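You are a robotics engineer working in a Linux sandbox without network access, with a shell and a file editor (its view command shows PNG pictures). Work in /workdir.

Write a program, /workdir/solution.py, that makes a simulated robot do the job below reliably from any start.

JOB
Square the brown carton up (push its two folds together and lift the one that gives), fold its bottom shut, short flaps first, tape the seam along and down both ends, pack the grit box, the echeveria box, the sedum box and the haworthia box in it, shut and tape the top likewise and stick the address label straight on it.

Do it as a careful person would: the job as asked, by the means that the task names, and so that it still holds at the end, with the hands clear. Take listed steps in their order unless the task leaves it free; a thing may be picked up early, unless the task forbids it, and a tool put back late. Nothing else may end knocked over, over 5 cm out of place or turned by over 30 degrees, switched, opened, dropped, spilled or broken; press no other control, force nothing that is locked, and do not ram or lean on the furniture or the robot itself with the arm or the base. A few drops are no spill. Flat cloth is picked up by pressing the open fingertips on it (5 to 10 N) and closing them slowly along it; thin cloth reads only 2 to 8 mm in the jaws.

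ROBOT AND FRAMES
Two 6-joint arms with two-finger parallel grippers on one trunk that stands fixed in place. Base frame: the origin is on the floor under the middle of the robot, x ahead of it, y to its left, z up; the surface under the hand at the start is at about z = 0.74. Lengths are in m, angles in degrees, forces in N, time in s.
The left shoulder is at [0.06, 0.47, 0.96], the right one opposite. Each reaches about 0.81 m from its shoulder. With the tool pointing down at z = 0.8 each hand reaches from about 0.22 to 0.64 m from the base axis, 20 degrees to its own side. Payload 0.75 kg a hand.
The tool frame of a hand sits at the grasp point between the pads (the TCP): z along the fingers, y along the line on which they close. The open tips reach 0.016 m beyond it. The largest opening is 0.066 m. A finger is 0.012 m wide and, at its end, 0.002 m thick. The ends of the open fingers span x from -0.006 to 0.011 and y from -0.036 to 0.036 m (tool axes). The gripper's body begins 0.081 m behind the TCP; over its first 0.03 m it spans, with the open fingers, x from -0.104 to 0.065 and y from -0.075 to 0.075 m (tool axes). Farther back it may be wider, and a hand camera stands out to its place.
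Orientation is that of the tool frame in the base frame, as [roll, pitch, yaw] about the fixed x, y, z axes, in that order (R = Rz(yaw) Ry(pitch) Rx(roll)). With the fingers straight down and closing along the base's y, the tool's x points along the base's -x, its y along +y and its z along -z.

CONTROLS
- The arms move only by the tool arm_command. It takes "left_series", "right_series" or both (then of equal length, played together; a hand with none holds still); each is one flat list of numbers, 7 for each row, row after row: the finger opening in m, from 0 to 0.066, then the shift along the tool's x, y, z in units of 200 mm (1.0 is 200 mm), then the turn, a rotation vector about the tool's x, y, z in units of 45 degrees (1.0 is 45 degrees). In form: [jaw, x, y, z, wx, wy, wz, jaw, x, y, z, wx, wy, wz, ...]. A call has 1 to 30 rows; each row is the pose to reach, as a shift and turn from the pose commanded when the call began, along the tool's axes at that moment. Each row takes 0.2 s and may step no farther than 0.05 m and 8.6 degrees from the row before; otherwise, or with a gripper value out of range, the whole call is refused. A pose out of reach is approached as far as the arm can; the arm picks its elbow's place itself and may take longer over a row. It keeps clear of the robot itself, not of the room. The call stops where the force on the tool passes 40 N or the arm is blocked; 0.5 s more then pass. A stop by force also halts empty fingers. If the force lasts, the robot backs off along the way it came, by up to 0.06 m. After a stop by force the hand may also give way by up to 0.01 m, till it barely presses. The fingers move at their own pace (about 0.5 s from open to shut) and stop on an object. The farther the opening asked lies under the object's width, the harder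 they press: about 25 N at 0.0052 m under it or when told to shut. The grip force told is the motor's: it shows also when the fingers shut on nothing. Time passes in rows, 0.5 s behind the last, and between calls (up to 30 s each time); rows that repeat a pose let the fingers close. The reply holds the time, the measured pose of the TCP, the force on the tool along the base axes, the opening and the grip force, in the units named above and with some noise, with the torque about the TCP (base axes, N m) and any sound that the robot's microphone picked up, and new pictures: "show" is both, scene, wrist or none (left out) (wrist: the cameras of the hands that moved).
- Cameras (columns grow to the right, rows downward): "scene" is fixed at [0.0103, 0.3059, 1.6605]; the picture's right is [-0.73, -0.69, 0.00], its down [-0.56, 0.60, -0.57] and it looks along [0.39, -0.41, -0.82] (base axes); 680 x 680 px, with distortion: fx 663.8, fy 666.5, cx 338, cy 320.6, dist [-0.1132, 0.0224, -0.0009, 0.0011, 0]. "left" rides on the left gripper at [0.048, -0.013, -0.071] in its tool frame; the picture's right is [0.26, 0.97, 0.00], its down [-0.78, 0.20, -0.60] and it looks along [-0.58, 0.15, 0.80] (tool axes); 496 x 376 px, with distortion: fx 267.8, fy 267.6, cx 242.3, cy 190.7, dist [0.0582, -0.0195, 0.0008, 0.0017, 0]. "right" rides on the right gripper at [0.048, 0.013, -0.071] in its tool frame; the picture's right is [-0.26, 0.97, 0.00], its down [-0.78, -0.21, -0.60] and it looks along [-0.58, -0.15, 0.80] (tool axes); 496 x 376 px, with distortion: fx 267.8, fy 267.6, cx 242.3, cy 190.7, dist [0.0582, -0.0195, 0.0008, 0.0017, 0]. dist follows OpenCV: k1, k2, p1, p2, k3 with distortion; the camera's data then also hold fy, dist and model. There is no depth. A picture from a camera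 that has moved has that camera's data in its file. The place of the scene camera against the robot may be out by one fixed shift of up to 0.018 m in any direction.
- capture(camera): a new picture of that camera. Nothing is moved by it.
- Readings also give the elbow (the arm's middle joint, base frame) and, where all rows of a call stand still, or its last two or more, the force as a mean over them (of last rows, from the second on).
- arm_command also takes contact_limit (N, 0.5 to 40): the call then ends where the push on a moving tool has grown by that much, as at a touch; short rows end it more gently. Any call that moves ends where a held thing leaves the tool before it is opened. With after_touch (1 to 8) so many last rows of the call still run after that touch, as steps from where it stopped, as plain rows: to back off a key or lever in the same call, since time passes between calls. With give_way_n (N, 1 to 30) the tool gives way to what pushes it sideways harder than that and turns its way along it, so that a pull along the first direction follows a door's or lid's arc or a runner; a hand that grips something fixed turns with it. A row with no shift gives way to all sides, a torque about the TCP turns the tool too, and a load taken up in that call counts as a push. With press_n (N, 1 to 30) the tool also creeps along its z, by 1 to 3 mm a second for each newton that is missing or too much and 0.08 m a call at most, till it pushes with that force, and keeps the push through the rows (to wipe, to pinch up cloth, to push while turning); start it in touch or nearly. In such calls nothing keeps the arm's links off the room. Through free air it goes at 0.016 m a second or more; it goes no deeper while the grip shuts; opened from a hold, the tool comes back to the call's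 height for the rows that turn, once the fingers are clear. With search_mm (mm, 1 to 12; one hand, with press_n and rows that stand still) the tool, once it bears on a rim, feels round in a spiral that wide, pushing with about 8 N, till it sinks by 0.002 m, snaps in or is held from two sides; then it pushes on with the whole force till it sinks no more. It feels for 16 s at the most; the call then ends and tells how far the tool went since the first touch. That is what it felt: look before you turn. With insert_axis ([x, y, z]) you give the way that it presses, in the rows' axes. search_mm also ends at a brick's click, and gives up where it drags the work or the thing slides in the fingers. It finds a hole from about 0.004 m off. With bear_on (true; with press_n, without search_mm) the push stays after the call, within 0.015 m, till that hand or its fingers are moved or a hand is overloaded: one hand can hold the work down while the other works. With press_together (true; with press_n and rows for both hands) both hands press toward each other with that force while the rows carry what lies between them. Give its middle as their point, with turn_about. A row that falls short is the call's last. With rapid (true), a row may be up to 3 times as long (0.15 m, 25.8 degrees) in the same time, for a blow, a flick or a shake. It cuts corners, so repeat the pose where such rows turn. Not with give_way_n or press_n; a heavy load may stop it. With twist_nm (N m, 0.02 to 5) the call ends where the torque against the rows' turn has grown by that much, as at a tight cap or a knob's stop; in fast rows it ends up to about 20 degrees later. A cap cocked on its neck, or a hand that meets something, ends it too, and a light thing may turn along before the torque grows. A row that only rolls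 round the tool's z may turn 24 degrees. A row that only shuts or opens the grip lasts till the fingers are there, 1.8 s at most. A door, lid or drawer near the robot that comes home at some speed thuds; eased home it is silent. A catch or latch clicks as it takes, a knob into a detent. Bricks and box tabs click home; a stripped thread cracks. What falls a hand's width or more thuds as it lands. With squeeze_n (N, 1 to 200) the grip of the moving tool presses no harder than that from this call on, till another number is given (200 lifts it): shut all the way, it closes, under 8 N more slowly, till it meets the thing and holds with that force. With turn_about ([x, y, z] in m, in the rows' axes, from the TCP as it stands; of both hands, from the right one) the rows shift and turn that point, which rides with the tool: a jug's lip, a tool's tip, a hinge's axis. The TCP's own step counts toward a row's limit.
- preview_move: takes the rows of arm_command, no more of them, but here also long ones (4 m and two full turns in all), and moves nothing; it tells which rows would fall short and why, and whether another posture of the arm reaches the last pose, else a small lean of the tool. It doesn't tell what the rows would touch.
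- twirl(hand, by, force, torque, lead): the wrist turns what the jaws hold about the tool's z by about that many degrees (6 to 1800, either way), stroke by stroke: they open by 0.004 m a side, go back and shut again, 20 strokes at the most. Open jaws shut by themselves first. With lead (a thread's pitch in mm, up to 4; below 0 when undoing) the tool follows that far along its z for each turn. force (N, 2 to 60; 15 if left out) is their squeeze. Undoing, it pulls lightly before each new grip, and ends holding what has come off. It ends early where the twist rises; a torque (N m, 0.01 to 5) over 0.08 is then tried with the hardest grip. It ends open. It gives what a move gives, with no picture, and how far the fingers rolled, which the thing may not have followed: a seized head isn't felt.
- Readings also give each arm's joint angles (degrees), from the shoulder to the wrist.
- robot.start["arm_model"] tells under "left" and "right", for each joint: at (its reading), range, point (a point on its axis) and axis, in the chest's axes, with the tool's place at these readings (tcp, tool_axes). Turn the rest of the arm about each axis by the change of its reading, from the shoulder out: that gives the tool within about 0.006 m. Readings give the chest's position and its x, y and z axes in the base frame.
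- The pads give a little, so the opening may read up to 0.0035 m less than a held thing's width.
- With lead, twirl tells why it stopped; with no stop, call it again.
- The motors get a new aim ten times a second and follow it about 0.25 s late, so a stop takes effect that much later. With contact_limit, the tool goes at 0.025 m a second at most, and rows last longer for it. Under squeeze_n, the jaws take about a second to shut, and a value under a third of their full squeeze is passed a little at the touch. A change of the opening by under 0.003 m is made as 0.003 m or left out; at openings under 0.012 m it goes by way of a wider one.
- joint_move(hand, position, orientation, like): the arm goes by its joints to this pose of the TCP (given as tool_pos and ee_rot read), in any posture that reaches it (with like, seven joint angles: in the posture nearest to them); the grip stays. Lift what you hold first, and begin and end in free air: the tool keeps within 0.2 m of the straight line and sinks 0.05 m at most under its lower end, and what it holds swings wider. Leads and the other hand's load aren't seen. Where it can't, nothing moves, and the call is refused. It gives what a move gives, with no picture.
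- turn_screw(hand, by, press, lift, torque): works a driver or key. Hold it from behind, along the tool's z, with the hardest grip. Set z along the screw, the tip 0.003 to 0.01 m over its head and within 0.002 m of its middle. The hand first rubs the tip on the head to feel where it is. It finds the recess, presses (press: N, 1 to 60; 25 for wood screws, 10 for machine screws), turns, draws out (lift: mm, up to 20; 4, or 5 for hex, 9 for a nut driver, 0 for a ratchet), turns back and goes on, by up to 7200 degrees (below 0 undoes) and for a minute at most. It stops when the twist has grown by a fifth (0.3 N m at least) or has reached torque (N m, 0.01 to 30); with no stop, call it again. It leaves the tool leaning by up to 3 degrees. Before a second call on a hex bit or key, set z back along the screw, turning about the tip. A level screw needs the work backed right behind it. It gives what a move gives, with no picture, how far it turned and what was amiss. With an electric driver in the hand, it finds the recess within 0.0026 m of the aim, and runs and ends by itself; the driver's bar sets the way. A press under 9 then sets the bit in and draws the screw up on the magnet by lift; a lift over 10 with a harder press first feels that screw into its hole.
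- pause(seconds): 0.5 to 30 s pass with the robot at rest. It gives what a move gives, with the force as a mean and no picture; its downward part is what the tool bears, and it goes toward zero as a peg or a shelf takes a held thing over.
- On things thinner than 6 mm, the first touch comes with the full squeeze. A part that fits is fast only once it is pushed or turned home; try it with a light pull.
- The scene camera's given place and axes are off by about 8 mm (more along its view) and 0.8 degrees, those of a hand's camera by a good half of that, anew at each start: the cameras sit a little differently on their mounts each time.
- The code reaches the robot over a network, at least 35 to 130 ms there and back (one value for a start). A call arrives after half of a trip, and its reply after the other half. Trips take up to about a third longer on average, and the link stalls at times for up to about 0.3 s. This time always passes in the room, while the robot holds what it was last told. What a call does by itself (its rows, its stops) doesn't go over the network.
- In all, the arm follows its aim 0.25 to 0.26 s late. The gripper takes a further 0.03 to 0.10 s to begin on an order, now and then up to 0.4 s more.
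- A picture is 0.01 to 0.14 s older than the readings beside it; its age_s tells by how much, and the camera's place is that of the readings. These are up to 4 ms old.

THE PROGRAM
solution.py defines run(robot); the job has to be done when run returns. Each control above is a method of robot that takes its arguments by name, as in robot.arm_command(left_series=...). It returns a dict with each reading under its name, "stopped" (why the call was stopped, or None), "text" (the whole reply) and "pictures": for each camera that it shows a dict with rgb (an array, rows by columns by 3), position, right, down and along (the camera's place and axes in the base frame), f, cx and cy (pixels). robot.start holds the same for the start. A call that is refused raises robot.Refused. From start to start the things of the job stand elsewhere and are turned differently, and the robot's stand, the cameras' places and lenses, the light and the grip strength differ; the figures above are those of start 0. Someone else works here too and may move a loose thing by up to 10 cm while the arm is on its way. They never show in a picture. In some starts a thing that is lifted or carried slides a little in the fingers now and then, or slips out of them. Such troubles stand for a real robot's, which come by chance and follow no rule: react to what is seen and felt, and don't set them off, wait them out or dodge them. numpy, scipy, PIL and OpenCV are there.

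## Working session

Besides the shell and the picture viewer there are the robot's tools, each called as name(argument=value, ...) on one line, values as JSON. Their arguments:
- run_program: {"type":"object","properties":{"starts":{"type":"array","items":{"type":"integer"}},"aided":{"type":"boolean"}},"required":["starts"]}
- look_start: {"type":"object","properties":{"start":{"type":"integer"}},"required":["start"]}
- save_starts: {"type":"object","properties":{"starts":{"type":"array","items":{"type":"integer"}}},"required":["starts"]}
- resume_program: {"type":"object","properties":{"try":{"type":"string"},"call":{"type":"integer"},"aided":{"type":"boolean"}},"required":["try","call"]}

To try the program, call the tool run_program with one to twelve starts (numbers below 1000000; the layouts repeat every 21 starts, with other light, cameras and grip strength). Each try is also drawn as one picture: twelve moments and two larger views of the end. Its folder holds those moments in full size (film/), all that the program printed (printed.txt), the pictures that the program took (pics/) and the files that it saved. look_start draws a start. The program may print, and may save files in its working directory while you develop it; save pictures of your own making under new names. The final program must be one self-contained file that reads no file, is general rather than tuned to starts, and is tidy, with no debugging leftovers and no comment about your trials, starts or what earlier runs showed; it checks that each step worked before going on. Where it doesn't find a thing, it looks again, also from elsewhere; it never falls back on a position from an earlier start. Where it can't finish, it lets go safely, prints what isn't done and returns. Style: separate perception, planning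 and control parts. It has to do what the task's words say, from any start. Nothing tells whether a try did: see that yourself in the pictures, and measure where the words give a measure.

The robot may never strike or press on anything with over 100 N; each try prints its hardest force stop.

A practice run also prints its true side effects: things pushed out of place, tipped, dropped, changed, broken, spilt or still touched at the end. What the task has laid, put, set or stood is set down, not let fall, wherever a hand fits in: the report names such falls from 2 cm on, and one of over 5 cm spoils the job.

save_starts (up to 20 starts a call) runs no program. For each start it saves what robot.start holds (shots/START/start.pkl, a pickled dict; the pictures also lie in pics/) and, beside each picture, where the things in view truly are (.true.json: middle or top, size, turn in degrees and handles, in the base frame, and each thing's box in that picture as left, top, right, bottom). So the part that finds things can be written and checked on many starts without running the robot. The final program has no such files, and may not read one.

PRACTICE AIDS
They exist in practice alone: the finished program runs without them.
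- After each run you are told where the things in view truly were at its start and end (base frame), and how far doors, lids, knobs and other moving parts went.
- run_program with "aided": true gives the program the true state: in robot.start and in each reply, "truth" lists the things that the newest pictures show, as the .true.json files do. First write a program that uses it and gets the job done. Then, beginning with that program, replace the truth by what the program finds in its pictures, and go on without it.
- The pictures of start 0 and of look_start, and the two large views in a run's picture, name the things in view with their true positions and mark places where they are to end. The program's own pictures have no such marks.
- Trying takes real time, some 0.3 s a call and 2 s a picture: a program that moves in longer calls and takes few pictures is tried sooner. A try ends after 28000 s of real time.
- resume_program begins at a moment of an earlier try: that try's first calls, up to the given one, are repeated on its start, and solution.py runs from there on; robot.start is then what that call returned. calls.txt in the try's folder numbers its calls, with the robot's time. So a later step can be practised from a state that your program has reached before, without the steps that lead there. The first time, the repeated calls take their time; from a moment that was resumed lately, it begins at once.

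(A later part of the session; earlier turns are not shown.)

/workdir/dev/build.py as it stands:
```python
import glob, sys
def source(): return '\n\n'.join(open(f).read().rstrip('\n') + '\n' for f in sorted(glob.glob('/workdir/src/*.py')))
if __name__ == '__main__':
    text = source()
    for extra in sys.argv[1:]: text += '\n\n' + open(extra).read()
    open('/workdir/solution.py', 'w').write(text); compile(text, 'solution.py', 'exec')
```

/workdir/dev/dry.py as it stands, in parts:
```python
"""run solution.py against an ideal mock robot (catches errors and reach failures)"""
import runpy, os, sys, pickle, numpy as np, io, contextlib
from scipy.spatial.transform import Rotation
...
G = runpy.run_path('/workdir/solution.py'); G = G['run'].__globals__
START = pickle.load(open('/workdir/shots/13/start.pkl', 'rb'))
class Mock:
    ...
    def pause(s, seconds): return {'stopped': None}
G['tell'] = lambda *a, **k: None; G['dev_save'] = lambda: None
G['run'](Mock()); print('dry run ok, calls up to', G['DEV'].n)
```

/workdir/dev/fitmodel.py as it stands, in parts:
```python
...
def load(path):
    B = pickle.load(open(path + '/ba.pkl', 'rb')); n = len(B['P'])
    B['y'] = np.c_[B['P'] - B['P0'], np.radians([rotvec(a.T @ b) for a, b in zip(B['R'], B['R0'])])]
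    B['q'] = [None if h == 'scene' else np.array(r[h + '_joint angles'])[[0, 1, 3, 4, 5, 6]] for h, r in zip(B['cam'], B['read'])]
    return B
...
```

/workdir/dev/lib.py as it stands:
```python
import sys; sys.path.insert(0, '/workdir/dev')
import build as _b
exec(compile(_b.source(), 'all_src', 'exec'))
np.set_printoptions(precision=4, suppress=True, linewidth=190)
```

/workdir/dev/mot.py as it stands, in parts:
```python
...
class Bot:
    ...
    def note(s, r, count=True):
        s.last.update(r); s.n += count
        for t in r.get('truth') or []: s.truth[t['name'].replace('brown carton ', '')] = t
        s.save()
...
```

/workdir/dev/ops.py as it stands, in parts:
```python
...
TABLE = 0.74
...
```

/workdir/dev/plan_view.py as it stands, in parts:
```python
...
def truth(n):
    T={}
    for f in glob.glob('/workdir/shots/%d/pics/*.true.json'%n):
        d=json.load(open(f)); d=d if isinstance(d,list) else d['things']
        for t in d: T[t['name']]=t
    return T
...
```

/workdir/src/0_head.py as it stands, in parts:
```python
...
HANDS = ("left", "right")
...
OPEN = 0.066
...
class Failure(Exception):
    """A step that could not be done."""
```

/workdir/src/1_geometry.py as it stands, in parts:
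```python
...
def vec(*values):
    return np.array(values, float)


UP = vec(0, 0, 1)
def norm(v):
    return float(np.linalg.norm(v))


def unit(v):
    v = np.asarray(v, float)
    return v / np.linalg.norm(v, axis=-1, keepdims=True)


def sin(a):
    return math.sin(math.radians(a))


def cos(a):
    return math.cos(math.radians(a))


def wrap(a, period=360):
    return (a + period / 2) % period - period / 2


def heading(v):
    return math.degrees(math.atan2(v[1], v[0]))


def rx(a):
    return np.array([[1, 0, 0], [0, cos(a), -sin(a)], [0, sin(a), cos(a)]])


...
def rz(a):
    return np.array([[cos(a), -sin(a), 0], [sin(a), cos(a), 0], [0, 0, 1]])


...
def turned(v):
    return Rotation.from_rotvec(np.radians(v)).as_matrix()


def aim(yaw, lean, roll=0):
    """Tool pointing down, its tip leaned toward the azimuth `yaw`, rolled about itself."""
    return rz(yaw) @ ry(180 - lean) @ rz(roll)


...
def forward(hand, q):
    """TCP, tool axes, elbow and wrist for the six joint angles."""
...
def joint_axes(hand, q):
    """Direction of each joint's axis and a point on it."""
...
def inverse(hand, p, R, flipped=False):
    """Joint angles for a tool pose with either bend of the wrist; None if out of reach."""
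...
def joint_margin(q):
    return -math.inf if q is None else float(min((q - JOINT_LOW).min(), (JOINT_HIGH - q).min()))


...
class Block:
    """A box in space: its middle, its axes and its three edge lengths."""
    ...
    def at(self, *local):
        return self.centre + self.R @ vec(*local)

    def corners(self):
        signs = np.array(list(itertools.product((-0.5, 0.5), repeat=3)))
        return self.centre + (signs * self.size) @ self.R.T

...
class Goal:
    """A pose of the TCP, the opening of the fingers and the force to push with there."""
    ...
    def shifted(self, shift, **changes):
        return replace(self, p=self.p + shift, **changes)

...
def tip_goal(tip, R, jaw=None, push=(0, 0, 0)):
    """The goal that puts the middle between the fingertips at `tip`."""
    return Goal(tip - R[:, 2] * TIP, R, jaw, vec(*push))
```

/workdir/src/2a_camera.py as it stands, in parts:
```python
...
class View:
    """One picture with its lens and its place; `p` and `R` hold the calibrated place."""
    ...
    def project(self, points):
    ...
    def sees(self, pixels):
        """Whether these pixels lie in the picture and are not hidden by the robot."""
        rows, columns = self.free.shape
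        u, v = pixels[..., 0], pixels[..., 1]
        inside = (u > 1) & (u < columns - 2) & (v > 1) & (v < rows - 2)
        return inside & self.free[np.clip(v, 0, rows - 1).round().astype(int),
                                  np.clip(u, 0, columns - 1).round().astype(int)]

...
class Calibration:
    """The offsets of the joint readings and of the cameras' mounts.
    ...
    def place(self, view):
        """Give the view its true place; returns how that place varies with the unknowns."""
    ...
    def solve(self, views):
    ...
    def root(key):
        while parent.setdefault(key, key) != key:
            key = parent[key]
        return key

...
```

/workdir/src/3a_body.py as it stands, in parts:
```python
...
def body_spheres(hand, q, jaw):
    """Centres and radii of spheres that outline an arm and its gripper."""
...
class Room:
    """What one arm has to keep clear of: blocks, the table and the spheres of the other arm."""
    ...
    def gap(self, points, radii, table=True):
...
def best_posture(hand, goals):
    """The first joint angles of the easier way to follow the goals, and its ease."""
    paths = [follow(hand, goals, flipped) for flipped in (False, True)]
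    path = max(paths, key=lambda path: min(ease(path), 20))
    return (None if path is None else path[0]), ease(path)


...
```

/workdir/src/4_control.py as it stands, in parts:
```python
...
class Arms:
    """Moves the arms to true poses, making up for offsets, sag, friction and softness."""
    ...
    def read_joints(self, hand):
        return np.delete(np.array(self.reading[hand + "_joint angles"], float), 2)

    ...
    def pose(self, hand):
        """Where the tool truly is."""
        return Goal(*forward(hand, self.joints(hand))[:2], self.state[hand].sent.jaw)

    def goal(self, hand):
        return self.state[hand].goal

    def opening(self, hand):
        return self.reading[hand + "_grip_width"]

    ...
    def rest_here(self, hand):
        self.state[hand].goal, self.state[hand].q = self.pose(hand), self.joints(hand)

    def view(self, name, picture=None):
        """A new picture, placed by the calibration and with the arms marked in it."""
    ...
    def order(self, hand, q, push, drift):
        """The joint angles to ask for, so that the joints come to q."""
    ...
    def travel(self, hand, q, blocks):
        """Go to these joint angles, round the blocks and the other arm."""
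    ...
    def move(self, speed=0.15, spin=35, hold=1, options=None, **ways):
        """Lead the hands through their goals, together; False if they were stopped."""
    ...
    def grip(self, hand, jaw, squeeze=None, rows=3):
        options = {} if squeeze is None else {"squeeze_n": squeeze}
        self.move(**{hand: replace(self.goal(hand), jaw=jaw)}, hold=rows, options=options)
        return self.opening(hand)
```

```bash
cd /workdir && cat tmp/e.py && ls runs | tail -8 && ls runs/035_start13 && python3 -c "
import json
d=json.load(open('shots/13/pics/000_scene.true.json'))
for t in (d if isinstance(d,list) else d.get('things',d)): print(t)
"; cat dev/crop.py dev/plan_view.py
```

```text
def trial(robot):
    a = dev_load(robot, '034_start13', 148)
    o, S = rim(); X = S[:, 0]; at = lambda x, z: o + S @ vec(x, 0, z); G0 = DEV.mem['gun']; a.load['right'] = (3.0, a.load['right'][1], G0[0])
    def log(t):
        a.view('scene'); DEV.mem['gun'] = G0; r = roller(a, o, S); gun_in_tool(a, t); P = a.pose('right'); u = (P.R @ DEV.mem['gun'][1])[:, 0] @ S
        print('      roller', r, roller(a, o, S), 'pitch %.0f' % math.degrees(math.atan2(u[0], -u[2])), flaps('bottom'), np.round(tube()[0], 3)); DEV.mem['gun'] = G0
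    cur = [(at(0.03, 0.014), 10, -6 * UP)]
    def go(t, *steps, speed=0.03):
        a.move(right=gun_way(S, cur[0], *steps), speed=speed, spin=15); cur[0] = steps[-1]; log(t)
    go('start', cur[0])
    for k in (-15, -25, -32, -39, -46, -53, -60):
        go('k %d' % k, (at(0.02, 0.014), k, -6 * UP))
    go('lift', (at(0.02, 0.06), -50, O))
    a.move(left=a.goal('left').shifted(UP * 0.06, push=np.zeros(3)), speed=0.04); log('left off'); a.view('left')
028_start13
029_start13
030_start13
031_start13
032_start13
033_start13
034_start13
035_start13
calls.txt
film
film.png
pics
printed.txt
solution.py
st_148.pkl
st_149.pkl
st_150.pkl
st_151.pkl
st_152.pkl
st_153.pkl
st_154.pkl
st_155.pkl
st_156.pkl
st_157.pkl
st_158.pkl
st_159.pkl
st_160.pkl
st_161.pkl
st_162.pkl
st_163.pkl
st_164.pkl
st_165.pkl
st_166.pkl
st_167.pkl
st_168.pkl
st_169.pkl
{'name': 'brown carton', 'centre': [0.43, -0.155, 0.742], 'size': [0.22, 0.096, 0.004], 'yaw': -90.0, 'tilt': 0, 'foot_top_z': [0.74, 0.743]}
{'name': 'grit box', 'centre': [0.615, -0.047, 0.756], 'size': [0.075, 0.045, 0.032], 'yaw': 151.0, 'tilt': 0, 'foot_top_z': [0.74, 0.772], 'box': [393, 281, 443, 322]}
{'name': 'brown carton inside', 'top': [0.388, -0.155, 0.818], 'size': [0.208, 0.138], 'yaw': -90.0}
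{'name': 'echeveria box', 'centre': [0.28, 0.183, 0.76], 'size': [0.085, 0.05, 0.04], 'yaw': 100.0, 'tilt': 0, 'foot_top_z': [0.74, 0.78], 'box': [199, 211, 237, 258]}
{'name': 'sedum box', 'centre': [0.469, 0.041, 0.76], 'size': [0.085, 0.05, 0.04], 'yaw': 115.0, 'tilt': 0, 'foot_top_z': [0.74, 0.78], 'box': [302, 247, 352, 301]}
{'name': 'haworthia box', 'centre': [0.427, 0.211, 0.76], 'size': [0.085, 0.05, 0.04], 'yaw': -160.0, 'tilt': 0, 'foot_top_z': [0.74, 0.78], 'box': [265, 192, 317, 237]}
{'name': 'address label', 'centre': [0.578, 0.07, 0.815], 'size': [0.07, 0.1, 0.0], 'yaw': -90.0, 'tilt': 0, 'foot_top_z': [0.814, 0.816], 'box': [353, 216, 416, 250]}
{'name': 'brown carton left bottom flap', 'centre': [0.348, -0.12, 0.748], 'handles': [[0.318, -0.144, 0.749]], 'moves': 'turns', 'axis': [0.0, -1.0, 0.03], 'pivot': [0.386, -0.12, 0.748], 'now': 0.0, 'shut_open': [90.0, 0.0], 'box': [243, 323, 299, 401]}
{'name': 'brown carton front bottom flap', 'centre': [0.344, -0.155, 0.742], 'handles': [[0.314, -0.119, 0.742]], 'moves': 'turns', 'axis': [0.0, 1.0, 0.0], 'pivot': [0.382, -0.155, 0.742], 'now': 0.0, 'shut_open': [90.0, 0.0], 'box': [241, 331, 296, 404]}
{'name': 'brown carton left wall', 'centre': [0.43, -0.12, 0.748], 'moves': 'turns', 'axis': [-1.0, 0.0, 0.0], 'pivot': [0.43, -0.195, 0.749], 'now': 2.0, 'shut_open': [90.0, 0.0], 'box': [286, 314, 356, 394]}
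{'name': 'brown carton left top flap', 'centre': [0.512, -0.12, 0.748], 'handles': [[0.542, -0.12, 0.748]], 'moves': 'turns', 'axis': [0.0, 1.0, -0.03], 'pivot': [0.474, -0.12, 0.748], 'now': 0.0, 'shut_open': [90.0, 0.0], 'box': [339, 309, 403, 384]}
{'name': 'brown carton back bottom flap', 'centre': [0.344, -0.305, 0.751], 'handles': [[0.314, -0.341, 0.751]], 'moves': 'turns', 'axis': [0.0, -1.0, 0.0], 'pivot': [0.382, -0.305, 0.751], 'now': 0.0, 'shut_open': [90.0, 0.0], 'box': [248, 396, 319, 542]}
{'name': 'brown carton front top flap', 'centre': [0.516, -0.155, 0.742], 'handles': [[0.546, -0.155, 0.742]], 'moves': 'turns', 'axis': [0.0, -1.0, 0.0], 'pivot': [0.478, -0.155, 0.742], 'now': 0.0, 'shut_open': [90.0, 0.0], 'box': [356, 310, 404, 386]}
{'name': 'brown carton back wall', 'centre': [0.43, -0.305, 0.751], 'moves': 'turns', 'axis': [-1.0, 0.0, 0.0], 'pivot': [0.43, -0.415, 0.749], 'now': 178.0, 'shut_open': [90.0, 0.0], 'box': [296, 385, 391, 535]}
{'name': 'brown carton right bottom flap', 'centre': [0.347, -0.34, 0.744], 'handles': [[0.318, -0.316, 0.744]], 'moves': 'turns', 'axis': [0.0, 1.0, -0.03], 'pivot': [0.386, -0.34, 0.744], 'now': -0.0, 'shut_open': [90.0, 0.0], 'box': [266, 532, 318, 543]}
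{'name': 'brown carton right wall', 'centre': [0.43, -0.34, 0.744], 'moves': 'turns', 'axis': [-1.0, 0.0, 0.0], 'pivot': [0.43, -0.265, 0.743], 'now': 2.0, 'shut_open': [90.0, 0.0], 'box': [323, 523, 387, 536]}
import sys, cv2, numpy as np, glob
# usage: crop.py run cols scale x0 y0 x1 y1 index...   (index: position in the sorted picture list; crop applies to scene pictures)
run, cols, sc = sys.argv[1], int(sys.argv[2]), float(sys.argv[3]); x0, y0, x1, y1 = map(int, sys.argv[4:8])
F = sorted(glob.glob('/workdir/runs/%s*/pics/*.png' % run), key=lambda f: int(f.split('/')[-1].split('_')[0])); ims = []
for i in (map(int, sys.argv[8:]) if sys.argv[8:] else range(len(F))):
    im = cv2.imread(F[i]); W, H = int((x1 - x0) * sc), int((y1 - y0) * sc)
    if 'scene' in F[i]: im = cv2.resize(im[y0:y1, x0:x1], (W, H), interpolation=cv2.INTER_CUBIC)
    else: k = min(W / im.shape[1], H / im.shape[0]); im = cv2.resize(im, None, fx=k, fy=k, interpolation=cv2.INTER_AREA if k < 1 else cv2.INTER_CUBIC)[:H, :W]
    cv2.putText(im, '%d %s' % (i, F[i].split('/')[-1][:-4]), (4, 14), 0, 0.45, (0, 255, 255), 1); ims.append(im)
H = max(i.shape[0] for i in ims); W = max(i.shape[1] for i in ims); M = np.zeros(((len(ims) + cols - 1) // cols * H, cols * W, 3), np.uint8)
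for k, im in enumerate(ims): M[k // cols * H:k // cols * H + im.shape[0], k % cols * W:k % cols * W + im.shape[1]] = im
cv2.imwrite('/workdir/tmp/m.png', M)
import json, glob, sys, numpy as np, cv2
sys.path.insert(0,'/workdir/dev')
from kin import *
def truth(n):
    T={}
    for f in glob.glob('/workdir/shots/%d/pics/*.true.json'%n):
        d=json.load(open(f)); d=d if isinstance(d,list) else d['things']
        for t in d: T[t['name']]=t
    return T
if __name__=='__main__':
    tiles=[]
    for n in range(20):
        T=truth(n); S=330; im=np.full((230,400,3),255,np.uint8)
        px=lambda p:(int((0.47-p[1])*S),int((0.86-p[0])*S))
        def rect(c,yaw,x0,x1,y0,y1,col):
            P=[np.array(c[:2])+Rz(yaw)[:2,:2]@vec(a,b) for a,b in((x0,y0),(x1,y0),(x1,y1),(x0,y1))]
            cv2.polylines(im,[np.array([px(p) for p in P])],True,col,1,cv2.LINE_AA)
        for x in (0.3,0.5,0.7): cv2.line(im,px((x,0.5)),px((x,-0.8)),(225,225,225))
        for y in (-0.4,-0.2,0,0.2,0.4): cv2.line(im,px((0.1,y)),px((0.9,y)),(225,225,225) if y else (170,170,170))
        for h in SHOULDER: cv2.circle(im,px(SHOULDER[h]),int(0.595*S),(255,200,200))
        for k,t in T.items():
            if k=='brown carton': rect(t['centre'],t['yaw'],-.11,.26,-.123,.123,(0,80,160)); rect(t['centre'],t['yaw'],-.11,.11,-.048,.048,(0,80,160))
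            elif 'carton' not in k and 'size' in t and 'centre' in t:
                a,b=t['size'][:2]; rect(t['centre'],t['yaw'],-a/2,a/2,-b/2,b/2,{'g':(90,90,90),'e':(0,160,0),'s':(0,200,220),'h':(200,0,200),'r':(0,0,255)}.get(k[0],(0,0,0)))
        cv2.putText(im,str(n),(3,15),0,0.5,(0,0,0)); cv2.rectangle(im,(0,0),(399,229),(0,0,0)); tiles.append(im)
        print(n,sorted(k for k in T if 'carton' not in k and 'box' not in k), [ (T[k]['centre'][:2],T[k]['yaw']) for k in ('red tape gun',) if k in T])
    cv2.imwrite('/workdir/tmp/m.png',np.vstack([np.hstack(tiles[i:i+4]) for i in range(0,20,4)]))
```

View /workdir/start0/pics/000_scene.png

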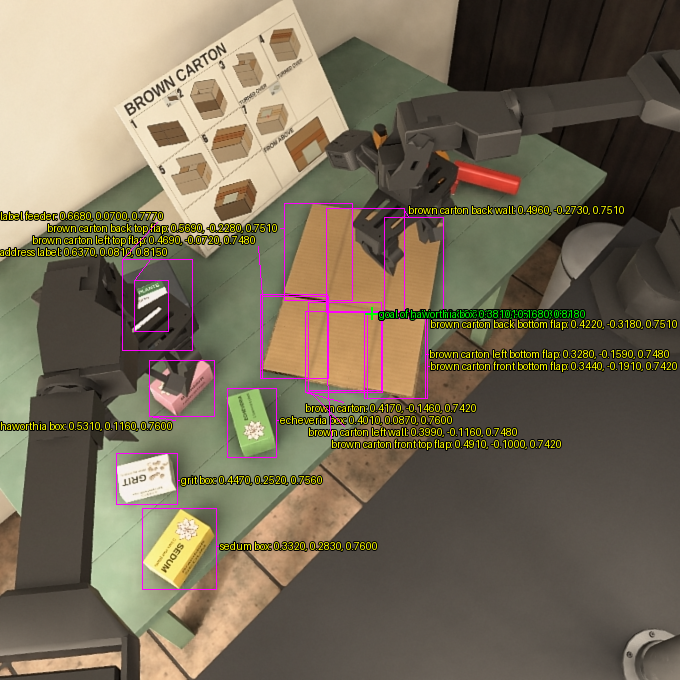

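```bash
cd /workdir && cat dev/collect.py; cat tmp/t1.py; python3 dev/plan_view.py | cut -c1-140; python3 -c "
import pickle; print(pickle.load(open('tmp/cal13.pkl','rb')).round(4))"
```

```text
from mot import *
import cv2
CAM = {'left': (vec(0.048, -0.013, -0.071), vec(-0.58, 0.15, 0.80)), 'right': (vec(0.048, 0.013, -0.071), vec(-0.58, -0.15, 0.80))}
def samples(h, n, rng):
    out = []
    while len(out) < n:
        p = vec(rng.uniform(0.28, 0.55), rng.uniform(-0.05, 0.35) if h == 'left' else rng.uniform(-0.45, 0.0), rng.uniform(0.93, 1.08))
        R = aim(rng.uniform(-120, 120), rng.uniform(0, 75), rng.uniform(-180, 180)); f = rng.random() < 0.35
        q = ik(h, p, R, f)
        if margin(q) < 10 or abs(q[4]) < 15: continue
        c = p + R @ CAM[h][0]; a = R @ unit(CAM[h][1] + vec(-0.25, 0, 0))
        tgt = [vec(0.52, 0.12, 0.77)] if h == 'left' else [vec(0.55, 0.05, 0.77), vec(0.78, -0.2, 0.85)]
        if max(a @ unit(t - c) for t in tgt) < math.cos(math.radians(22)): continue
        out.append((p, R, f, q))
    order = [out.pop(0)]
    while out:
        i = int(np.argmin([np.abs(o[3] - order[-1][3]).max() for o in out])); order.append(out.pop(i))
    return order
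def collect(robot, n, seed):
    b = Bot(robot); rng = np.random.default_rng(seed); D = []
    def keep(name, pic):
        D.append(dict(cam=name, pic=pic, read={k: v for k, v in b.last.items() if k not in ('pictures', 'text', 'truth')}))
    for k, pic in robot.start['pictures'].items(): keep(k, pic)
    park = {h: (vec(0.3, -SIDE[h] * 0.45, 1.1), aim(0, 10)) for h in HANDS}
    for h in HANDS: b.jmove(h, *park[h])
    keep('scene', b.snap('scene'))
    for h in HANDS:
        for p, R, f, q in samples(h, n, rng):
            try: b.jmove(h, p, R, f)
            except robot.Refused as e: print('refused', str(e)[:100]); continue
            b.pause(0.5); keep(h, b.snap(h))
        b.jmove(h, *park[h])
    pickle.dump(dict(D=D, truth=b.truth), open('data.pkl', 'wb')); print(len(D))
import sys; sys.path.insert(0,'/workdir/dev')
from lib import *
import pickle, time, ba
d=pickle.load(open('runs/022_start13/data.pkl','rb')); D=d['D'][3:]; masks=ba.prepare(D)
cv2.imwrite('tmp/masks.png',np.hstack([masks['left'],masks['right']]))
V=[]
for x in D:
    h=x['cam']; v=View(h,x['pic'],None if h=='scene' else np.array(x['read'][h+'_joint angles'])[[0,1,3,4,5,6]])
    if h!='scene': v.free=masks[h]>0
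    V.append(v)
t=time.time(); full=Calibration(); full.solve(V); print(time.time()-t, len(full.landmarks)); print(full.x.reshape(5,6)); print(np.sqrt(np.diag(full.covariance)).reshape(5,6))
pickle.dump(full.x,open('tmp/cal13.pkl','wb'))
rng=np.random.default_rng(0)
for n in (6,6,6,9,9,9,12,12):
    S=[V[0]]+[V[1+i] for i in rng.choice(36,n,False)]+[V[37+i] for i in rng.choice(36,n,False)]
    c=Calibration(); t=time.time(); c.solve(S); out=[]
    for h in HANDS:
        Q=[v.joints for v in V if v.name==h]
        out+= [np.mean([norm(forward(h,q+c.offsets(h))[0]-forward(h,q+full.offsets(h))[0]) for q in Q])*1000, np.mean([c.tool_spread(h,q) for q in Q])*1000]
    print(n,'err/pred mm',np.round(out,1),'%.1fs'%(time.time()-t),len(c.landmarks))
0 ['address label', 'label feeder'] []
1 ['address label'] []
2 ['address label'] []
3 ['address label', 'label feeder'] []
4 ['address label'] []
5 ['address label', 'label feeder'] []
6 ['address label'] []
7 ['address label', 'label feeder'] []
8 ['address label'] []
9 ['address label', 'label feeder'] []
10 ['address label'] []
11 ['address label'] []
12 ['address label', 'label feeder'] []
13 ['address label'] []
14 ['address label'] []
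15 ['address label', 'label feeder'] []
16 ['address label'] []
17 ['address label'] []
18 ['address label'] []
19 ['address label'] []
[ 9.5310e-01 -2.2350e-01 -2.5600e-02 -1.4217e+00 -9.5950e-01 -3.7927e+00
 -4.5000e-03  6.0000e-04  6.3000e-03 -1.5640e-01 -1.6300e-01  3.0800e-02
  8.9140e-01 -3.0260e-01 -9.3000e-03 -3.7804e+00  1.3289e+00  9.1180e-01
  8.0000e-04 -2.0000e-04 -4.0000e-04 -1.4370e-01  1.0730e-01 -9.3000e-03
 -9.0000e-03  8.1000e-03 -3.0000e-03 -1.5120e-01 -2.7500e-01 -1.4360e-01]
```

View /workdir/tmp/m.png

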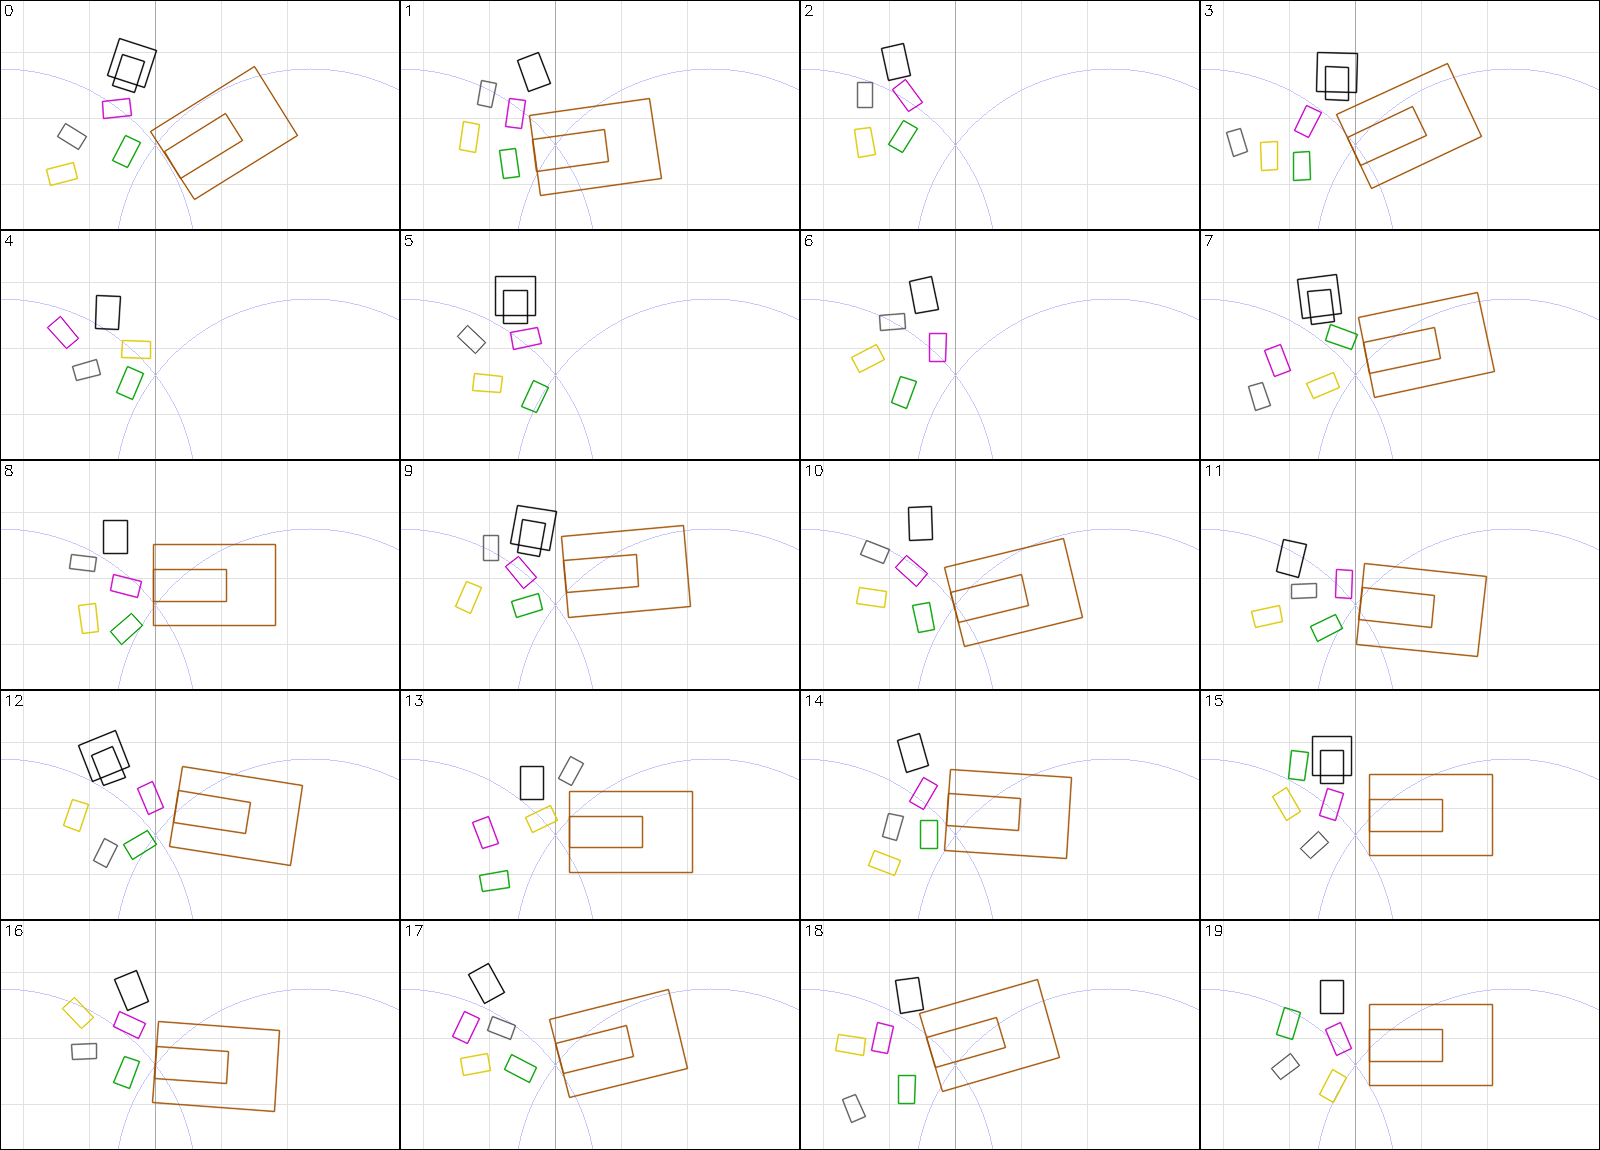

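```bash
cd /workdir && cat > tmp/design.py <<'EOF'
import sys; sys.path.insert(0,'/workdir/dev')
from lib import *
import pickle
rng=np.random.default_rng(1)
CAM={'left':(vec(0.048,-0.013,-0.071),np.array([[0.26,0.97,0],[-0.78,0.20,-0.6],[-0.58,0.15,0.8]])),'right':(vec(0.048,0.013,-0.071),np.array([[-0.26,0.97,0],[-0.78,-0.21,-0.6],[-0.58,-0.15,0.8]]))}
P=np.vstack([np.c_[rng.uniform(.32,.62,30),rng.uniform(0.03,.3,30),np.full(30,.78)],np.c_[rng.uniform(.6,.68,10),rng.uniform(0.05,.17,10),np.full(10,.815)],
   [(0.74+0.3*h,y,0.76+h) for h,y in zip(rng.uniform(0,.22,30),rng.uniform(-.45,-.05,30))]])
def mk(h,q):
    p,R=forward(h,q)[:2]; c,A=CAM[h]
    return View(h,dict(rgb=np.zeros((376,496,3),np.uint8),position=p+R@c,right=R@A[0],down=R@A[1],along=R@A[2],f=268,cx=245,cy=190),q)
def info(v):
    s=Calibration().place(v); px=v.project(P); loc=(P-v.p)@v.R.T; ok=v.sees(px)&(loc[:,2]>.1)&(px[:,1]<260)
    d=np.linalg.norm(loc,axis=1); ray=unit(P-v.p)
    nrm=np.where(np.arange(len(P))[:,None]<40,UP,unit(vec(-1,0,.3))); face=-(ray*nrm).sum(1); w=ok*np.clip((face-.45)/.25,0,1)*np.clip((.55-d)/.2,0.05,1)
    H=np.zeros((30+3*len(P),)*2)
    for i in np.nonzero(w)[0]:
        a=unit(np.cross(ray[i],[.1,1,.2])); pl=np.array([a,np.cross(ray[i],a)])*268; bp=pl/d[i]; J=np.zeros((2,len(H))); J[:,:30]=np.c_[-bp,np.cross(pl,ray[i])]@s; J[:,30+3*i:33+3*i]=bp
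        H+=w[i]*J.T@J
    return H
def cand(h,n):
    out=[]; room=Room([Block(vec(.5,0,.78),np.eye(3),vec(.6,1.6,.1)),Block(vec(0.85,-0.25,0.87),np.eye(3),vec(0.36,0.8,0.36))])
    while len(out)<n:
        p=vec(rng.uniform(.28,.55),rng.uniform(0,.38) if h=='left' else rng.uniform(-.45,0.02),rng.uniform(.9,1.08)); R=aim(rng.uniform(-120,120),rng.uniform(0,75),rng.uniform(-180,180))
        q=inverse(h,p,R,rng.random()<.35)
        if joint_margin(q)<14 or abs(q[4])<18 or q[2]<45: continue
        q=np.round(q/5)*5
        if room.gap(*body_spheres(h,q,OPEN))<.05: continue
        H=info(mk(h,q))
        if (np.diag(H)[30::3]>1e4).sum()>15: out.append((h,q,H))
    return out
C=cand('left',170)+cand('right',170)
work={h:[q for q in (inverse(h,vec(rng.uniform(.3,.55),rng.uniform(-.2,.3) if h=='left' else rng.uniform(-.55,0),rng.uniform(.75,.95)),aim(rng.uniform(-120,120),rng.uniform(0,70),rng.uniform(-180,180)),rng.random()<.3) for _ in range(90)) if joint_margin(q)>5] for h in HANDS}
M=np.zeros((30,30))
for h in HANDS:
    for q in work[h]:
        ax,pt=joint_axes(h,q); J=np.zeros((3,30)); J[:,Calibration.JOINTS[h]]=np.radians(np.cross(ax,forward(h,q)[0]+forward(h,q)[1]@vec(.03,0,.04)-pt)).T; M+=J.T@J/len(work[h])/2
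H0=np.diag(np.r_[Calibration.SPREAD**-2,np.full(3*len(P),100.)])
cost=lambda H: math.sqrt(np.trace(np.linalg.solve(H,np.eye(len(H))[:,:30])[:30]@M))*1000
S=[]
for k in range(18+18):
    h=HANDS[k%2]
    if k>=18: S.pop(0)
    H=H0+sum(C[i][2] for i in S); S.append(min((i for i in range(len(C)) if C[i][0]==h and i not in S),key=lambda i:cost(H+C[i][2])))
print(cost(H0),cost(H0+sum(C[i][2] for i in S)))
for h in HANDS:
    Q=[C[i][1] for i in S if C[i][0]==h]; cur=vec(45,10,82,0,90,45); order=[]
    while Q:
        i=int(np.argmin([np.abs(q-cur).sum() for q in Q])); cur=Q.pop(i); order.append(cur); p,R=forward(h,cur)[:2]; v=mk(h,cur)
        print(h,tuple(int(x) for x in cur),p.round(2),'cam',v.p.round(2),v.R[2].round(1))
EOF
time python3 tmp/design.py
```

```text
18.39402473410215 0.5996850157280215
left (50, 40, 60, -20, 110, 45) [0.39 0.18 0.94] cam [0.35 0.13 0.99] [ 0.5  0.6 -0.6]
left (50, 35, 65, -25, 45, 90) [0.51 0.02 0.97] cam [0.44 0.01 1.01] [ 0.9  0.2 -0.4]
left (50, 30, 85, -75, 25, 30) [0.53 0.04 0.97] cam [0.47 0.1  0.97] [ 0.7 -0.7 -0. ]
left (70, -5, 115, -55, 65, -45) [0.32 0.18 1.03] cam [0.28 0.22 1.1 ] [ 0.4 -0.5 -0.8]
left (75, 25, 95, -70, 90, -115) [0.35 0.13 1.  ] cam [0.31 0.07 1.05] [ 0.4  0.6 -0.7]
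left (35, 25, 65, -15, 95, -95) [0.47 0.25 1.01] cam [0.48 0.27 1.1 ] [-0.2 -0.3 -0.9]
left (50, -15, 140, 0, 20, 90) [0.28 0.21 0.93] cam [0.22 0.2  1.  ] [ 0.7  0.1 -0.7]
left (55, 35, 70, 140, -45, 95) [0.49 0.01 0.95] cam [0.47 0.06 1.03] [ 0.2 -0.5 -0.8]
left (-15, -20, 150, -110, -70, -155) [0.29 0.35 0.98] cam [0.27 0.38 1.05] [ 0.3 -0.4 -0.9]
right (65, 35, 55, -10, 90, 0) [ 0.31 -0.01  0.97] cam [ 0.27 -0.05  1.04] [ 0.5  0.4 -0.8]
right (60, 45, 55, -60, 85, 30) [ 0.48 -0.08  0.98] cam [ 0.4  -0.08  0.99] [ 1.  -0.  -0.1]
right (35, 45, 65, 70, 60, 50) [0.47 0.01 0.94] cam [ 0.46 -0.03  1.01] [ 0.1  0.5 -0.9]
right (-20, 15, 95, 75, 75, 0) [ 0.55 -0.45  1.07] cam [ 0.48 -0.48  1.11] [ 0.8  0.3 -0.6]
right (20, 5, 105, -15, 25, 5) [ 0.55 -0.32  1.01] cam [ 0.46 -0.33  1.03] [ 1.   0.2 -0.1]
right (25, -10, 145, 145, 20, -20) [ 0.4  -0.27  0.96] cam [ 0.35 -0.27  1.03] [ 0.6  0.  -0.8]
right (60, 40, 55, 120, -75, 50) [ 0.5  -0.05  1.02] cam [ 0.46 -0.02  1.1 ] [ 0.3 -0.3 -0.9]
right (40, 40, 55, -145, -55, 140) [0.49 0.01 0.98] cam [ 0.45 -0.06  1.  ] [ 0.4  0.9 -0.2]
right (65, 0, 125, -125, 20, -70) [ 0.31 -0.06  1.01] cam [ 0.28 -0.09  1.08] [ 0.4  0.3 -0.9]
real	0m7.348s
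user	0m6.533s
sys	0m0.962s
```

```bash
cd /workdir && df -h . | tail -1 && du -sh runs && ls runs/035_start13/pics | head -4
cat > src/2b_things.py <<'EOF'
# ----------------------------------------------------------------------------
# Perception: the things of the job
# ----------------------------------------------------------------------------

LENGTH, WIDTH, HEIGHT, FLAP, CARD = 0.22, 0.15, 0.096, 0.075, 0.0035
BOX_SIZES = {"grit": vec(0.075, 0.045, 0.032), "echeveria": vec(0.085, 0.05, 0.04),
             "sedum": vec(0.085, 0.05, 0.04), "haworthia": vec(0.085, 0.05, 0.04)}
EOF
cat > src/3b_plans.py <<'EOF'
# ----------------------------------------------------------------------------
# Planning: the hands' ways through each step
# ----------------------------------------------------------------------------

SURVEY = {
    "left": [(50, 40, 60, -20, 110, 45), (50, 35, 65, -25, 45, 90), (50, 30, 85, -75, 25, 30),
             (70, -5, 115, -55, 65, -45), (75, 25, 95, -70, 90, -115), (35, 25, 65, -15, 95, -95),
             (-15, -20, 150, -110, -70, -155), (50, -15, 140, 0, 20, 90),
             (55, 35, 70, 140, -45, 95)],
    "right": [(65, 35, 55, -10, 90, 0), (60, 45, 55, -60, 85, 30), (35, 45, 65, 70, 60, 50),
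              (60, 40, 55, 120, -75, 50), (25, -10, 145, 145, 20, -20), (-20, 15, 95, 75, 75, 0),
              (20, 5, 105, -15, 25, 5), (65, 0, 125, -125, 20, -70), (40, 40, 55, -145, -55, 140)]}
PARKED = {"left": vec(-5, -20, 105, 0, 85, -5), "right": vec(-5, -20, 105, 0, 85, -5)}
BOARD = Block(vec(0.87, -0.2, 0.87), np.eye(3), vec(0.32, 0.9, 0.3))
SQUARING_PLACE = Block(vec(0.43, -0.15, TABLE), rz(-90), np.zeros(3))
WORK_PLACE = Block(vec(0.41, -0.17, TABLE), rz(-48), np.zeros(3))
END = {"left": -1, "right": 1}


def viewpoint(target, azimuth, dip, distance):
    """A pose that shows the target to the hand's camera, beyond the fingertips."""
    R = aim(azimuth, 44 - dip)
    return Goal(target - distance * aim(azimuth, 90 - dip)[:, 2] - R @ vec(0.048, 0, -0.071), R)


def easiest(hand, ways):
    return max(ways, key=lambda way: best_posture(hand, way)[1])


def fold_stop(flat, force=0.0):
    """The left fingertips on the table, as a stop for the flat carton's left fold."""
    return tip_goal(flat.at(-0.119, 0, 0.001), aim(flat.yaw, 35, -90), 0.0,
                    0.8 * force * flat.R[:, 0] - 7 * UP)


def fold_pusher(flat, x, z, force, lean=8, down=0):
    return tip_goal(flat.at(x, 0, z), aim(flat.yaw + 180, lean, 90), 0.0,
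                    -force * flat.R[:, 0] - down * UP)


def fold_lifter(flat, angle):
    """The right fingers leading the right fold round its arc, and the force that this takes."""
    force = np.interp(angle, (6, 15, 25, 40, 55), (20, 14, 8, 4, 2))
    lean = np.interp(angle, (40, 55, 70, 85, 100), (8, 8, 0, -10, -24))
    low = np.interp(angle, (6, 40, 55, 100), (0.003, 0.004, 0.008, 0.026))
    overhang = 21 - lean
    return fold_pusher(flat, 0.114 + 0.146 * cos(angle) + low * sin(overhang),
                       0.002 + 0.146 * sin(angle) - low * cos(overhang), force, lean), force


def standing_ways(tube, place):
    """The ways into the lying carton's near mouth, and on to stand it with that mouth up.
    `tube` has its z out of that mouth and its y upward."""
    turn = wrap(place.yaw - tube.yaw)

    def pinch(tube, roll, jaw, back=0.0, tilt=0):
        return tip_goal(tube.at(0, WIDTH / 2, HEIGHT / 2 - 0.017 + back),
                        tube.R @ rx(-tilt) @ aim(0, 0, roll), jaw)

    def on_the_way(t, lift):
        moved = Block(tube.centre + (place.centre - tube.centre) * t,
                      rz(turn * t) @ tube.R @ rx(-90 * t), tube.size)
        moved.centre[2] += TABLE + lift - moved.corners()[:, 2].min()
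        return moved

    def ways(roll):
        return ([pinch(tube, roll, 0.05, 0.105, 25).shifted(0.08 * UP),
                 pinch(tube, roll, 0.05, 0.105, 25), pinch(tube, roll, 0.05, 0.05, 15),
                 pinch(tube, roll, 0.03, 0.02), pinch(tube, roll, 0.03)],
                [pinch(on_the_way(t, 0.015), roll, 0.0) for t in np.linspace(0, 1, 13)]
                + [pinch(on_the_way(1, 0), roll, 0.0)])

    enter, carry = max(map(ways, (0, 180)), key=lambda w: best_posture("right", w[0] + w[1])[1])
    down = carry[-1]
    leave = [Goal(down.p + UP * rise, turned(place.R[:, 1] * lean) @ down.R, 0.03)
             for rise, lean in ((0.02, 0), (0.105, 15))]
    return enter, carry, leave
EOF
cat > src/5_job.py <<'EOF'
# ----------------------------------------------------------------------------
# The job
# ----------------------------------------------------------------------------

class Job:
    def __init__(self, robot):
        self.calibration = Calibration()
        self.arms = Arms(robot, self.calibration)
        self.things = {}

    def blocks(self, *without):
        return [BOARD] + [block for name, block in self.things.items() if name not in without]

    def reach(self, hand, way, *without):
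        """Bring the hand to the start of the way, in the posture that follows it best."""
        q, comfort = best_posture(hand, way)
        if comfort < -9:
            raise Failure(f"the {hand} arm cannot follow its way from {np.round(way[0].p, 2)}")
        if way[0].jaw is not None and way[0].jaw != self.arms.goal(hand).jaw:
            self.arms.grip(hand, way[0].jaw, rows=1)
        self.arms.travel(hand, q, self.blocks(*without))

    def park(self, *hands):
        for hand in hands or HANDS:
            self.arms.travel(hand, PARKED[hand], self.blocks())

    def look_from(self, hand, *viewpoint_arguments):
        self.reach(hand, [viewpoint(*viewpoint_arguments)])
        return self.arms.view(hand)

    def survey(self):
        arms = self.arms
        self.things = {"all": Block(vec(0.5, 0, 0.78), np.eye(3), vec(0.6, 1.6, 0.08))}
        self.park()
        views = [arms.view("scene")]
        for hand in HANDS:
            for q in SURVEY[hand]:
                arms.travel(hand, vec(*q), self.blocks())
                views.append(arms.view(hand))
            self.park(hand)
        self.calibration.solve(views)
        for hand in HANDS:
            arms.rest_here(hand)
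        views += [self.look_from("right", vec(0.46, -0.55, TABLE), -10, 65, 0.33),
                  self.look_from("right", vec(0.46, -0.22, TABLE), 20, 60, 0.36),
                  self.look_from("left", vec(0.47, 0.16, TABLE), -25, 65, 0.36)]
        self.things = self.find_things(views)

    def square(self):
        arms, flat = self.arms, self.flat
        stop = fold_stop(flat)
        beside = fold_pusher(flat, 0.278, 0.001, 0, down=4)
        angles = (6, 10, 15, 20, 25, 32, 40, 48, 55, 62, 70, 78, 85, 92)
        lift = [fold_lifter(flat, angle) for angle in angles]
        over = [fold_lifter(flat, angle)[0] for angle in range(100, 141, 8)]
        ways = {"left": [stop.shifted(0.08 * UP, push=0 * UP), stop.shifted(0.012 * UP, push=0 * UP)],
                "right": [beside.shifted(0.08 * UP, push=0 * UP),
                          beside.shifted(0.012 * UP, push=0 * UP)]}
        self.reach("left", ways["left"])
        self.reach("right", ways["right"] + [goal for goal, _ in lift] + over)
        arms.move(**ways, speed=0.08)
        arms.move(left=stop, right=beside, speed=0.02); self.note("down")
        arms.move(left=[fold_stop(flat, f) for f in (0, 8, 14)], speed=0.015,
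                  right=[fold_pusher(flat, 0.258, 0.001, 0, down=3),
                         fold_pusher(flat, 0.255, 0.002, 8), fold_pusher(flat, 0.254, 0.005, 14)]); self.note("pushed")
        for part in (lift[:3], lift[3:7], lift[7:11], lift[11:]):
            arms.move(left=[fold_stop(flat, f) for _, f in part], right=[g for g, _ in part], speed=0.025); self.note("lift")
        arms.move(left=[stop.shifted(-0.01 * flat.R[:, 0] + 0.01 * UP, push=0 * UP),
                        stop.shifted(-0.1 * flat.R[:, 0] + 0.12 * UP, push=0 * UP)], speed=0.1)
        self.park("left")
        arms.move(right=over, speed=0.03); self.note("over")
        arms.pause(12)
        back = over[-2::-1] + [fold_lifter(flat, 85)[0].shifted(0.01 * UP)]
        arms.move(right=back + [back[-1].shifted(0.04 * flat.R[:, 0] + 0.05 * UP)], speed=0.04); self.note("free")
        self.see_lying()

    def stand(self):
        arms = self.arms
        enter, carry, leave = standing_ways(self.things["carton"], WORK_PLACE)
        self.reach("right", enter + carry + leave)
        arms.move(right=enter[1:], speed=0.08)
        arms.grip("right", 0.0); self.note("pinched")
        arms.move(right=carry[:-1], speed=0.08, spin=25); self.note("turned")
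        arms.move(right=carry[-1], speed=0.03)
        arms.grip("right", 0.03)
        arms.move(right=leave, speed=0.1); self.note("free")
        self.see_standing()
EOF
cat > dev/harness.py <<'EOF'
import pickle as _pk, types as _ty, time as _time
np.set_printoptions(precision=4, suppress=True, linewidth=170)
_G = globals()
class _P(_pk.Pickler):
    def persistent_id(s, o):
        if o is DEV.robot: return 'robot'
        if isinstance(o, type) and _G.get(o.__name__) is o and o.__module__ == Goal.__module__: return 'cls:' + o.__name__
class _U(_pk.Unpickler):
    def persistent_load(s, k): return DEV.robot if k == 'robot' else _G[k[4:]]
DEV = _ty.SimpleNamespace(robot=None, n=0, truth={}, root=None, mem={}, views=[], stage='', dry=False)
def dev_save():
    if DEV.dry: return
    with open('st_%d.pkl' % DEV.n, 'wb') as f: _P(f).dump((DEV.root, DEV.truth, DEV.mem))
def dev_load(robot, run, n):
    import glob
    DEV.robot = robot; DEV.n = n
    DEV.root, DEV.truth, DEV.mem = _U(open(glob.glob('/workdir/runs/%s*/st_%d.pkl' % (run, n))[0], 'rb')).load(); return DEV.root
def dev_new(robot):
    DEV.robot = robot; dev_note(robot.start); j = DEV.root = Job(robot)
    for k in ('pictures', 'truth'): j.arms.reading.pop(k, None)
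    return j
def dev_note(r):
    for t in r.get('truth') or []: DEV.truth[t['name'].replace('brown carton ', '')] = dict(t, n=DEV.n)
_call, _view = Arms.call, Arms.view
def _dev_call(self, name, **kw):
    if DEV.root is not None: dev_save()
    try: r = _call(self, name, **kw)
    except Exception as e: print('   REFUSED', name, str(e)[:200]); raise
    DEV.n += 1; dev_note(r); self.reading.pop('pictures', None); self.reading.pop('truth', None)
    odd = {k: x for k, x in r.items() if k not in ('text', 'truth', 'pictures', 'time', 'taken') and x is not None and not k.startswith(('left_', 'right_', 'chest', 'left joints', 'right joints', 'stops so', 'stopped in'))}
    if odd: print('   call', DEV.n, str(odd)[:130])
    return r
def _dev_view(self, name, picture=None):
    v = _view(self, name, picture)
    DEV.views.append(dict(n=DEV.n, stage=DEV.stage, name=name, told=v.told, K=v.K, dist=v.dist, read={h: self.read_joints(h) for h in HANDS}, jaw={h: self.opening(h) for h in HANDS}, truth=dict(DEV.truth), sum=int(v.rgb.astype(np.int64).sum())))
    return v
Arms.call, Arms.view = _dev_call, _dev_view
def tube():
    t = DEV.truth; L, R_ = vec(*t['left wall']['centre']), vec(*t['right wall']['centre'])
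    X = unit(R_ - L); Z = -vec(*t['left wall']['axis']); Z = unit(Z - X * (Z @ X))
    return (L + R_) / 2, np.column_stack([X, np.cross(Z, X), Z])
def flaps(which=''):
    return ' '.join('%s=%d%s' % (''.join(w[0] for w in k.split()), round(t['now']), '' if DEV.n - t.get('n', 0) < 1 else '?') for k, t in sorted(DEV.truth.items()) if 'now' in t and (which in k or k == 'left wall'))
def tell(a, tag='', hands=HANDS, which=''):
    if DEV.dry: return
    c, K = tube()
    print(DEV.n, tag, *['%s e%s F%s' % (h[0].upper(), np.round((a.pose(h).p - a.goal(h).p) * 1000).astype(int), np.round(a.force(h)).astype(int)) for h in hands], np.round(c, 3), 'yaw %.0f Z%s' % (heading(K[:, 0]), np.round(K[:, 2], 2)), flaps(which))
def _note(self, tag, cam='scene'):
    self.arms.view(cam); tell(self.arms, tag, which=DEV.mem.get('which', 'bottom'))
Job.note = _note
def stage(j, name, *args):
    DEV.stage = name; print('== %s at call %d, t=%.0f' % (name, DEV.n, j.arms.reading['time'])); return getattr(j, name)(*args)
def run(robot):
    t = _time.time()
    try: trial(robot)
    finally:
        if DEV.root is not None:
            dev_save(); print('end at call', DEV.n, 'real %.0f s' % (_time.time() - t))
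            if not DEV.dry: _pk.dump((DEV.root.calibration.x, DEV.views), open('views.pkl', 'wb'))
EOF
cat > dev/cheat.py <<'EOF'
def _tb(k):
    t = DEV.truth[k]; return Block(vec(*t['centre']), rz(t['yaw']), vec(*t['size']))
def _find_things(self, views):
    T = {k: _tb(k + ' box') for k in BOX_SIZES if k + ' box' in DEV.truth}
    for k, n in (('gun', 'red tape gun'), ('feeder', 'label feeder'), ('label', 'address label')):
        if n in DEV.truth: T[k] = _tb(n)
    f = _tb('brown carton'); self.flat = Block(vec(*f.centre[:2], TABLE), f.R, np.zeros(3))
    T['carton'] = Block(self.flat.at(0.075, 0, 0.004), f.R, vec(0.37, 0.246, 0.008)); return T
def _see_lying(self):
    self.things['carton'] = Block(self.flat.at(-0.01, 0, 0.075), self.flat.R @ rx(90), vec(0.26, 0.157, 0.246))
    p = self.things['carton'].centre
    self.look_from('right', p, 50, 35, 0.36); self.look_from('left', p, -50, 35, 0.38); self.note('lying')
    c, K = tube(); yaw = heading(K[:, 0])
    if not DEV.dry: self.things['carton'] = Block(c, rz(yaw) @ rx(90), vec(0.225, 0.156, 0.246))
def _see_standing(self, top=HEIGHT + FLAP):
    self.things['carton'] = Block(WORK_PLACE.at(0, 0, 0.123), WORK_PLACE.R, vec(0.235, 0.17, 0.246))
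    p = WORK_PLACE.at(0, 0, top - 0.03)
    self.look_from('right', p, 75, 35, 0.33); self.look_from('left', p, -65, 35, 0.35); self.note('standing')
    c, K = tube(); yaw = -48 + wrap(heading(K[:, 0]) + 48, 180)
    if DEV.dry: c, yaw = WORK_PLACE.centre, -48
    self.things['carton'] = Block(vec(c[0], c[1], TABLE + 0.123), rz(yaw), vec(0.225, 0.156, 0.246)); self.rim = Block(vec(c[0], c[1], TABLE + top), rz(yaw), np.zeros(3))
Job.find_things, Job.see_lying, Job.see_standing = _find_things, _see_lying, _see_standing
EOF
cp tmp/ops.py dev/old_ops.py
cat > go <<'EOF'
#!/bin/sh
cd /workdir && python3 dev/build.py dev/harness.py dev/cheat.py tmp/e.py && python3 dev/dry.py 2>&1 | tail -${1:-8}
EOF
python3 - <<'EOF'
import re
s=open('/workdir/dev/dry.py').read()
s=s.replace("G['tell'] = lambda *a, **k: None; G['dev_save'] = lambda: None","G['DEV'].dry = True; G['Calibration'].solve = lambda *a: None\nfrom plan_view import truth; START['truth'] = list(truth(13).values())")
s=s.replace("import runpy,","import sys; sys.path.insert(0, '/workdir/dev')\nimport runpy,")
open('/workdir/dev/dry.py','w').write(s)
EOF
cat > tmp/e.py <<'EOF'
def trial(robot):
    j = dev_new(robot)
    stage(j, 'survey'); print(j.calibration.x.reshape(5, 6).round(3), len(j.calibration.landmarks))
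    stage(j, 'square'); stage(j, 'stand')
EOF
./go 20
```

```text
/dev/vda        252G  1.7G   80G   3% /
279M	runs
193_scene.json
193_scene.png
195_scene.json
195_scene.png
== survey at call 0, t=0
[[0. 0. 0. 0. 0. 0.]
 [0. 0. 0. 0. 0. 0.]
 [0. 0. 0. 0. 0. 0.]
 [0. 0. 0. 0. 0. 0.]
 [0. 0. 0. 0. 0. 0.]] 0
== square at call 88, t=0
== stand at call 124, t=0
end at call 145 real 1 s
dry run ok, calls up to 145
```

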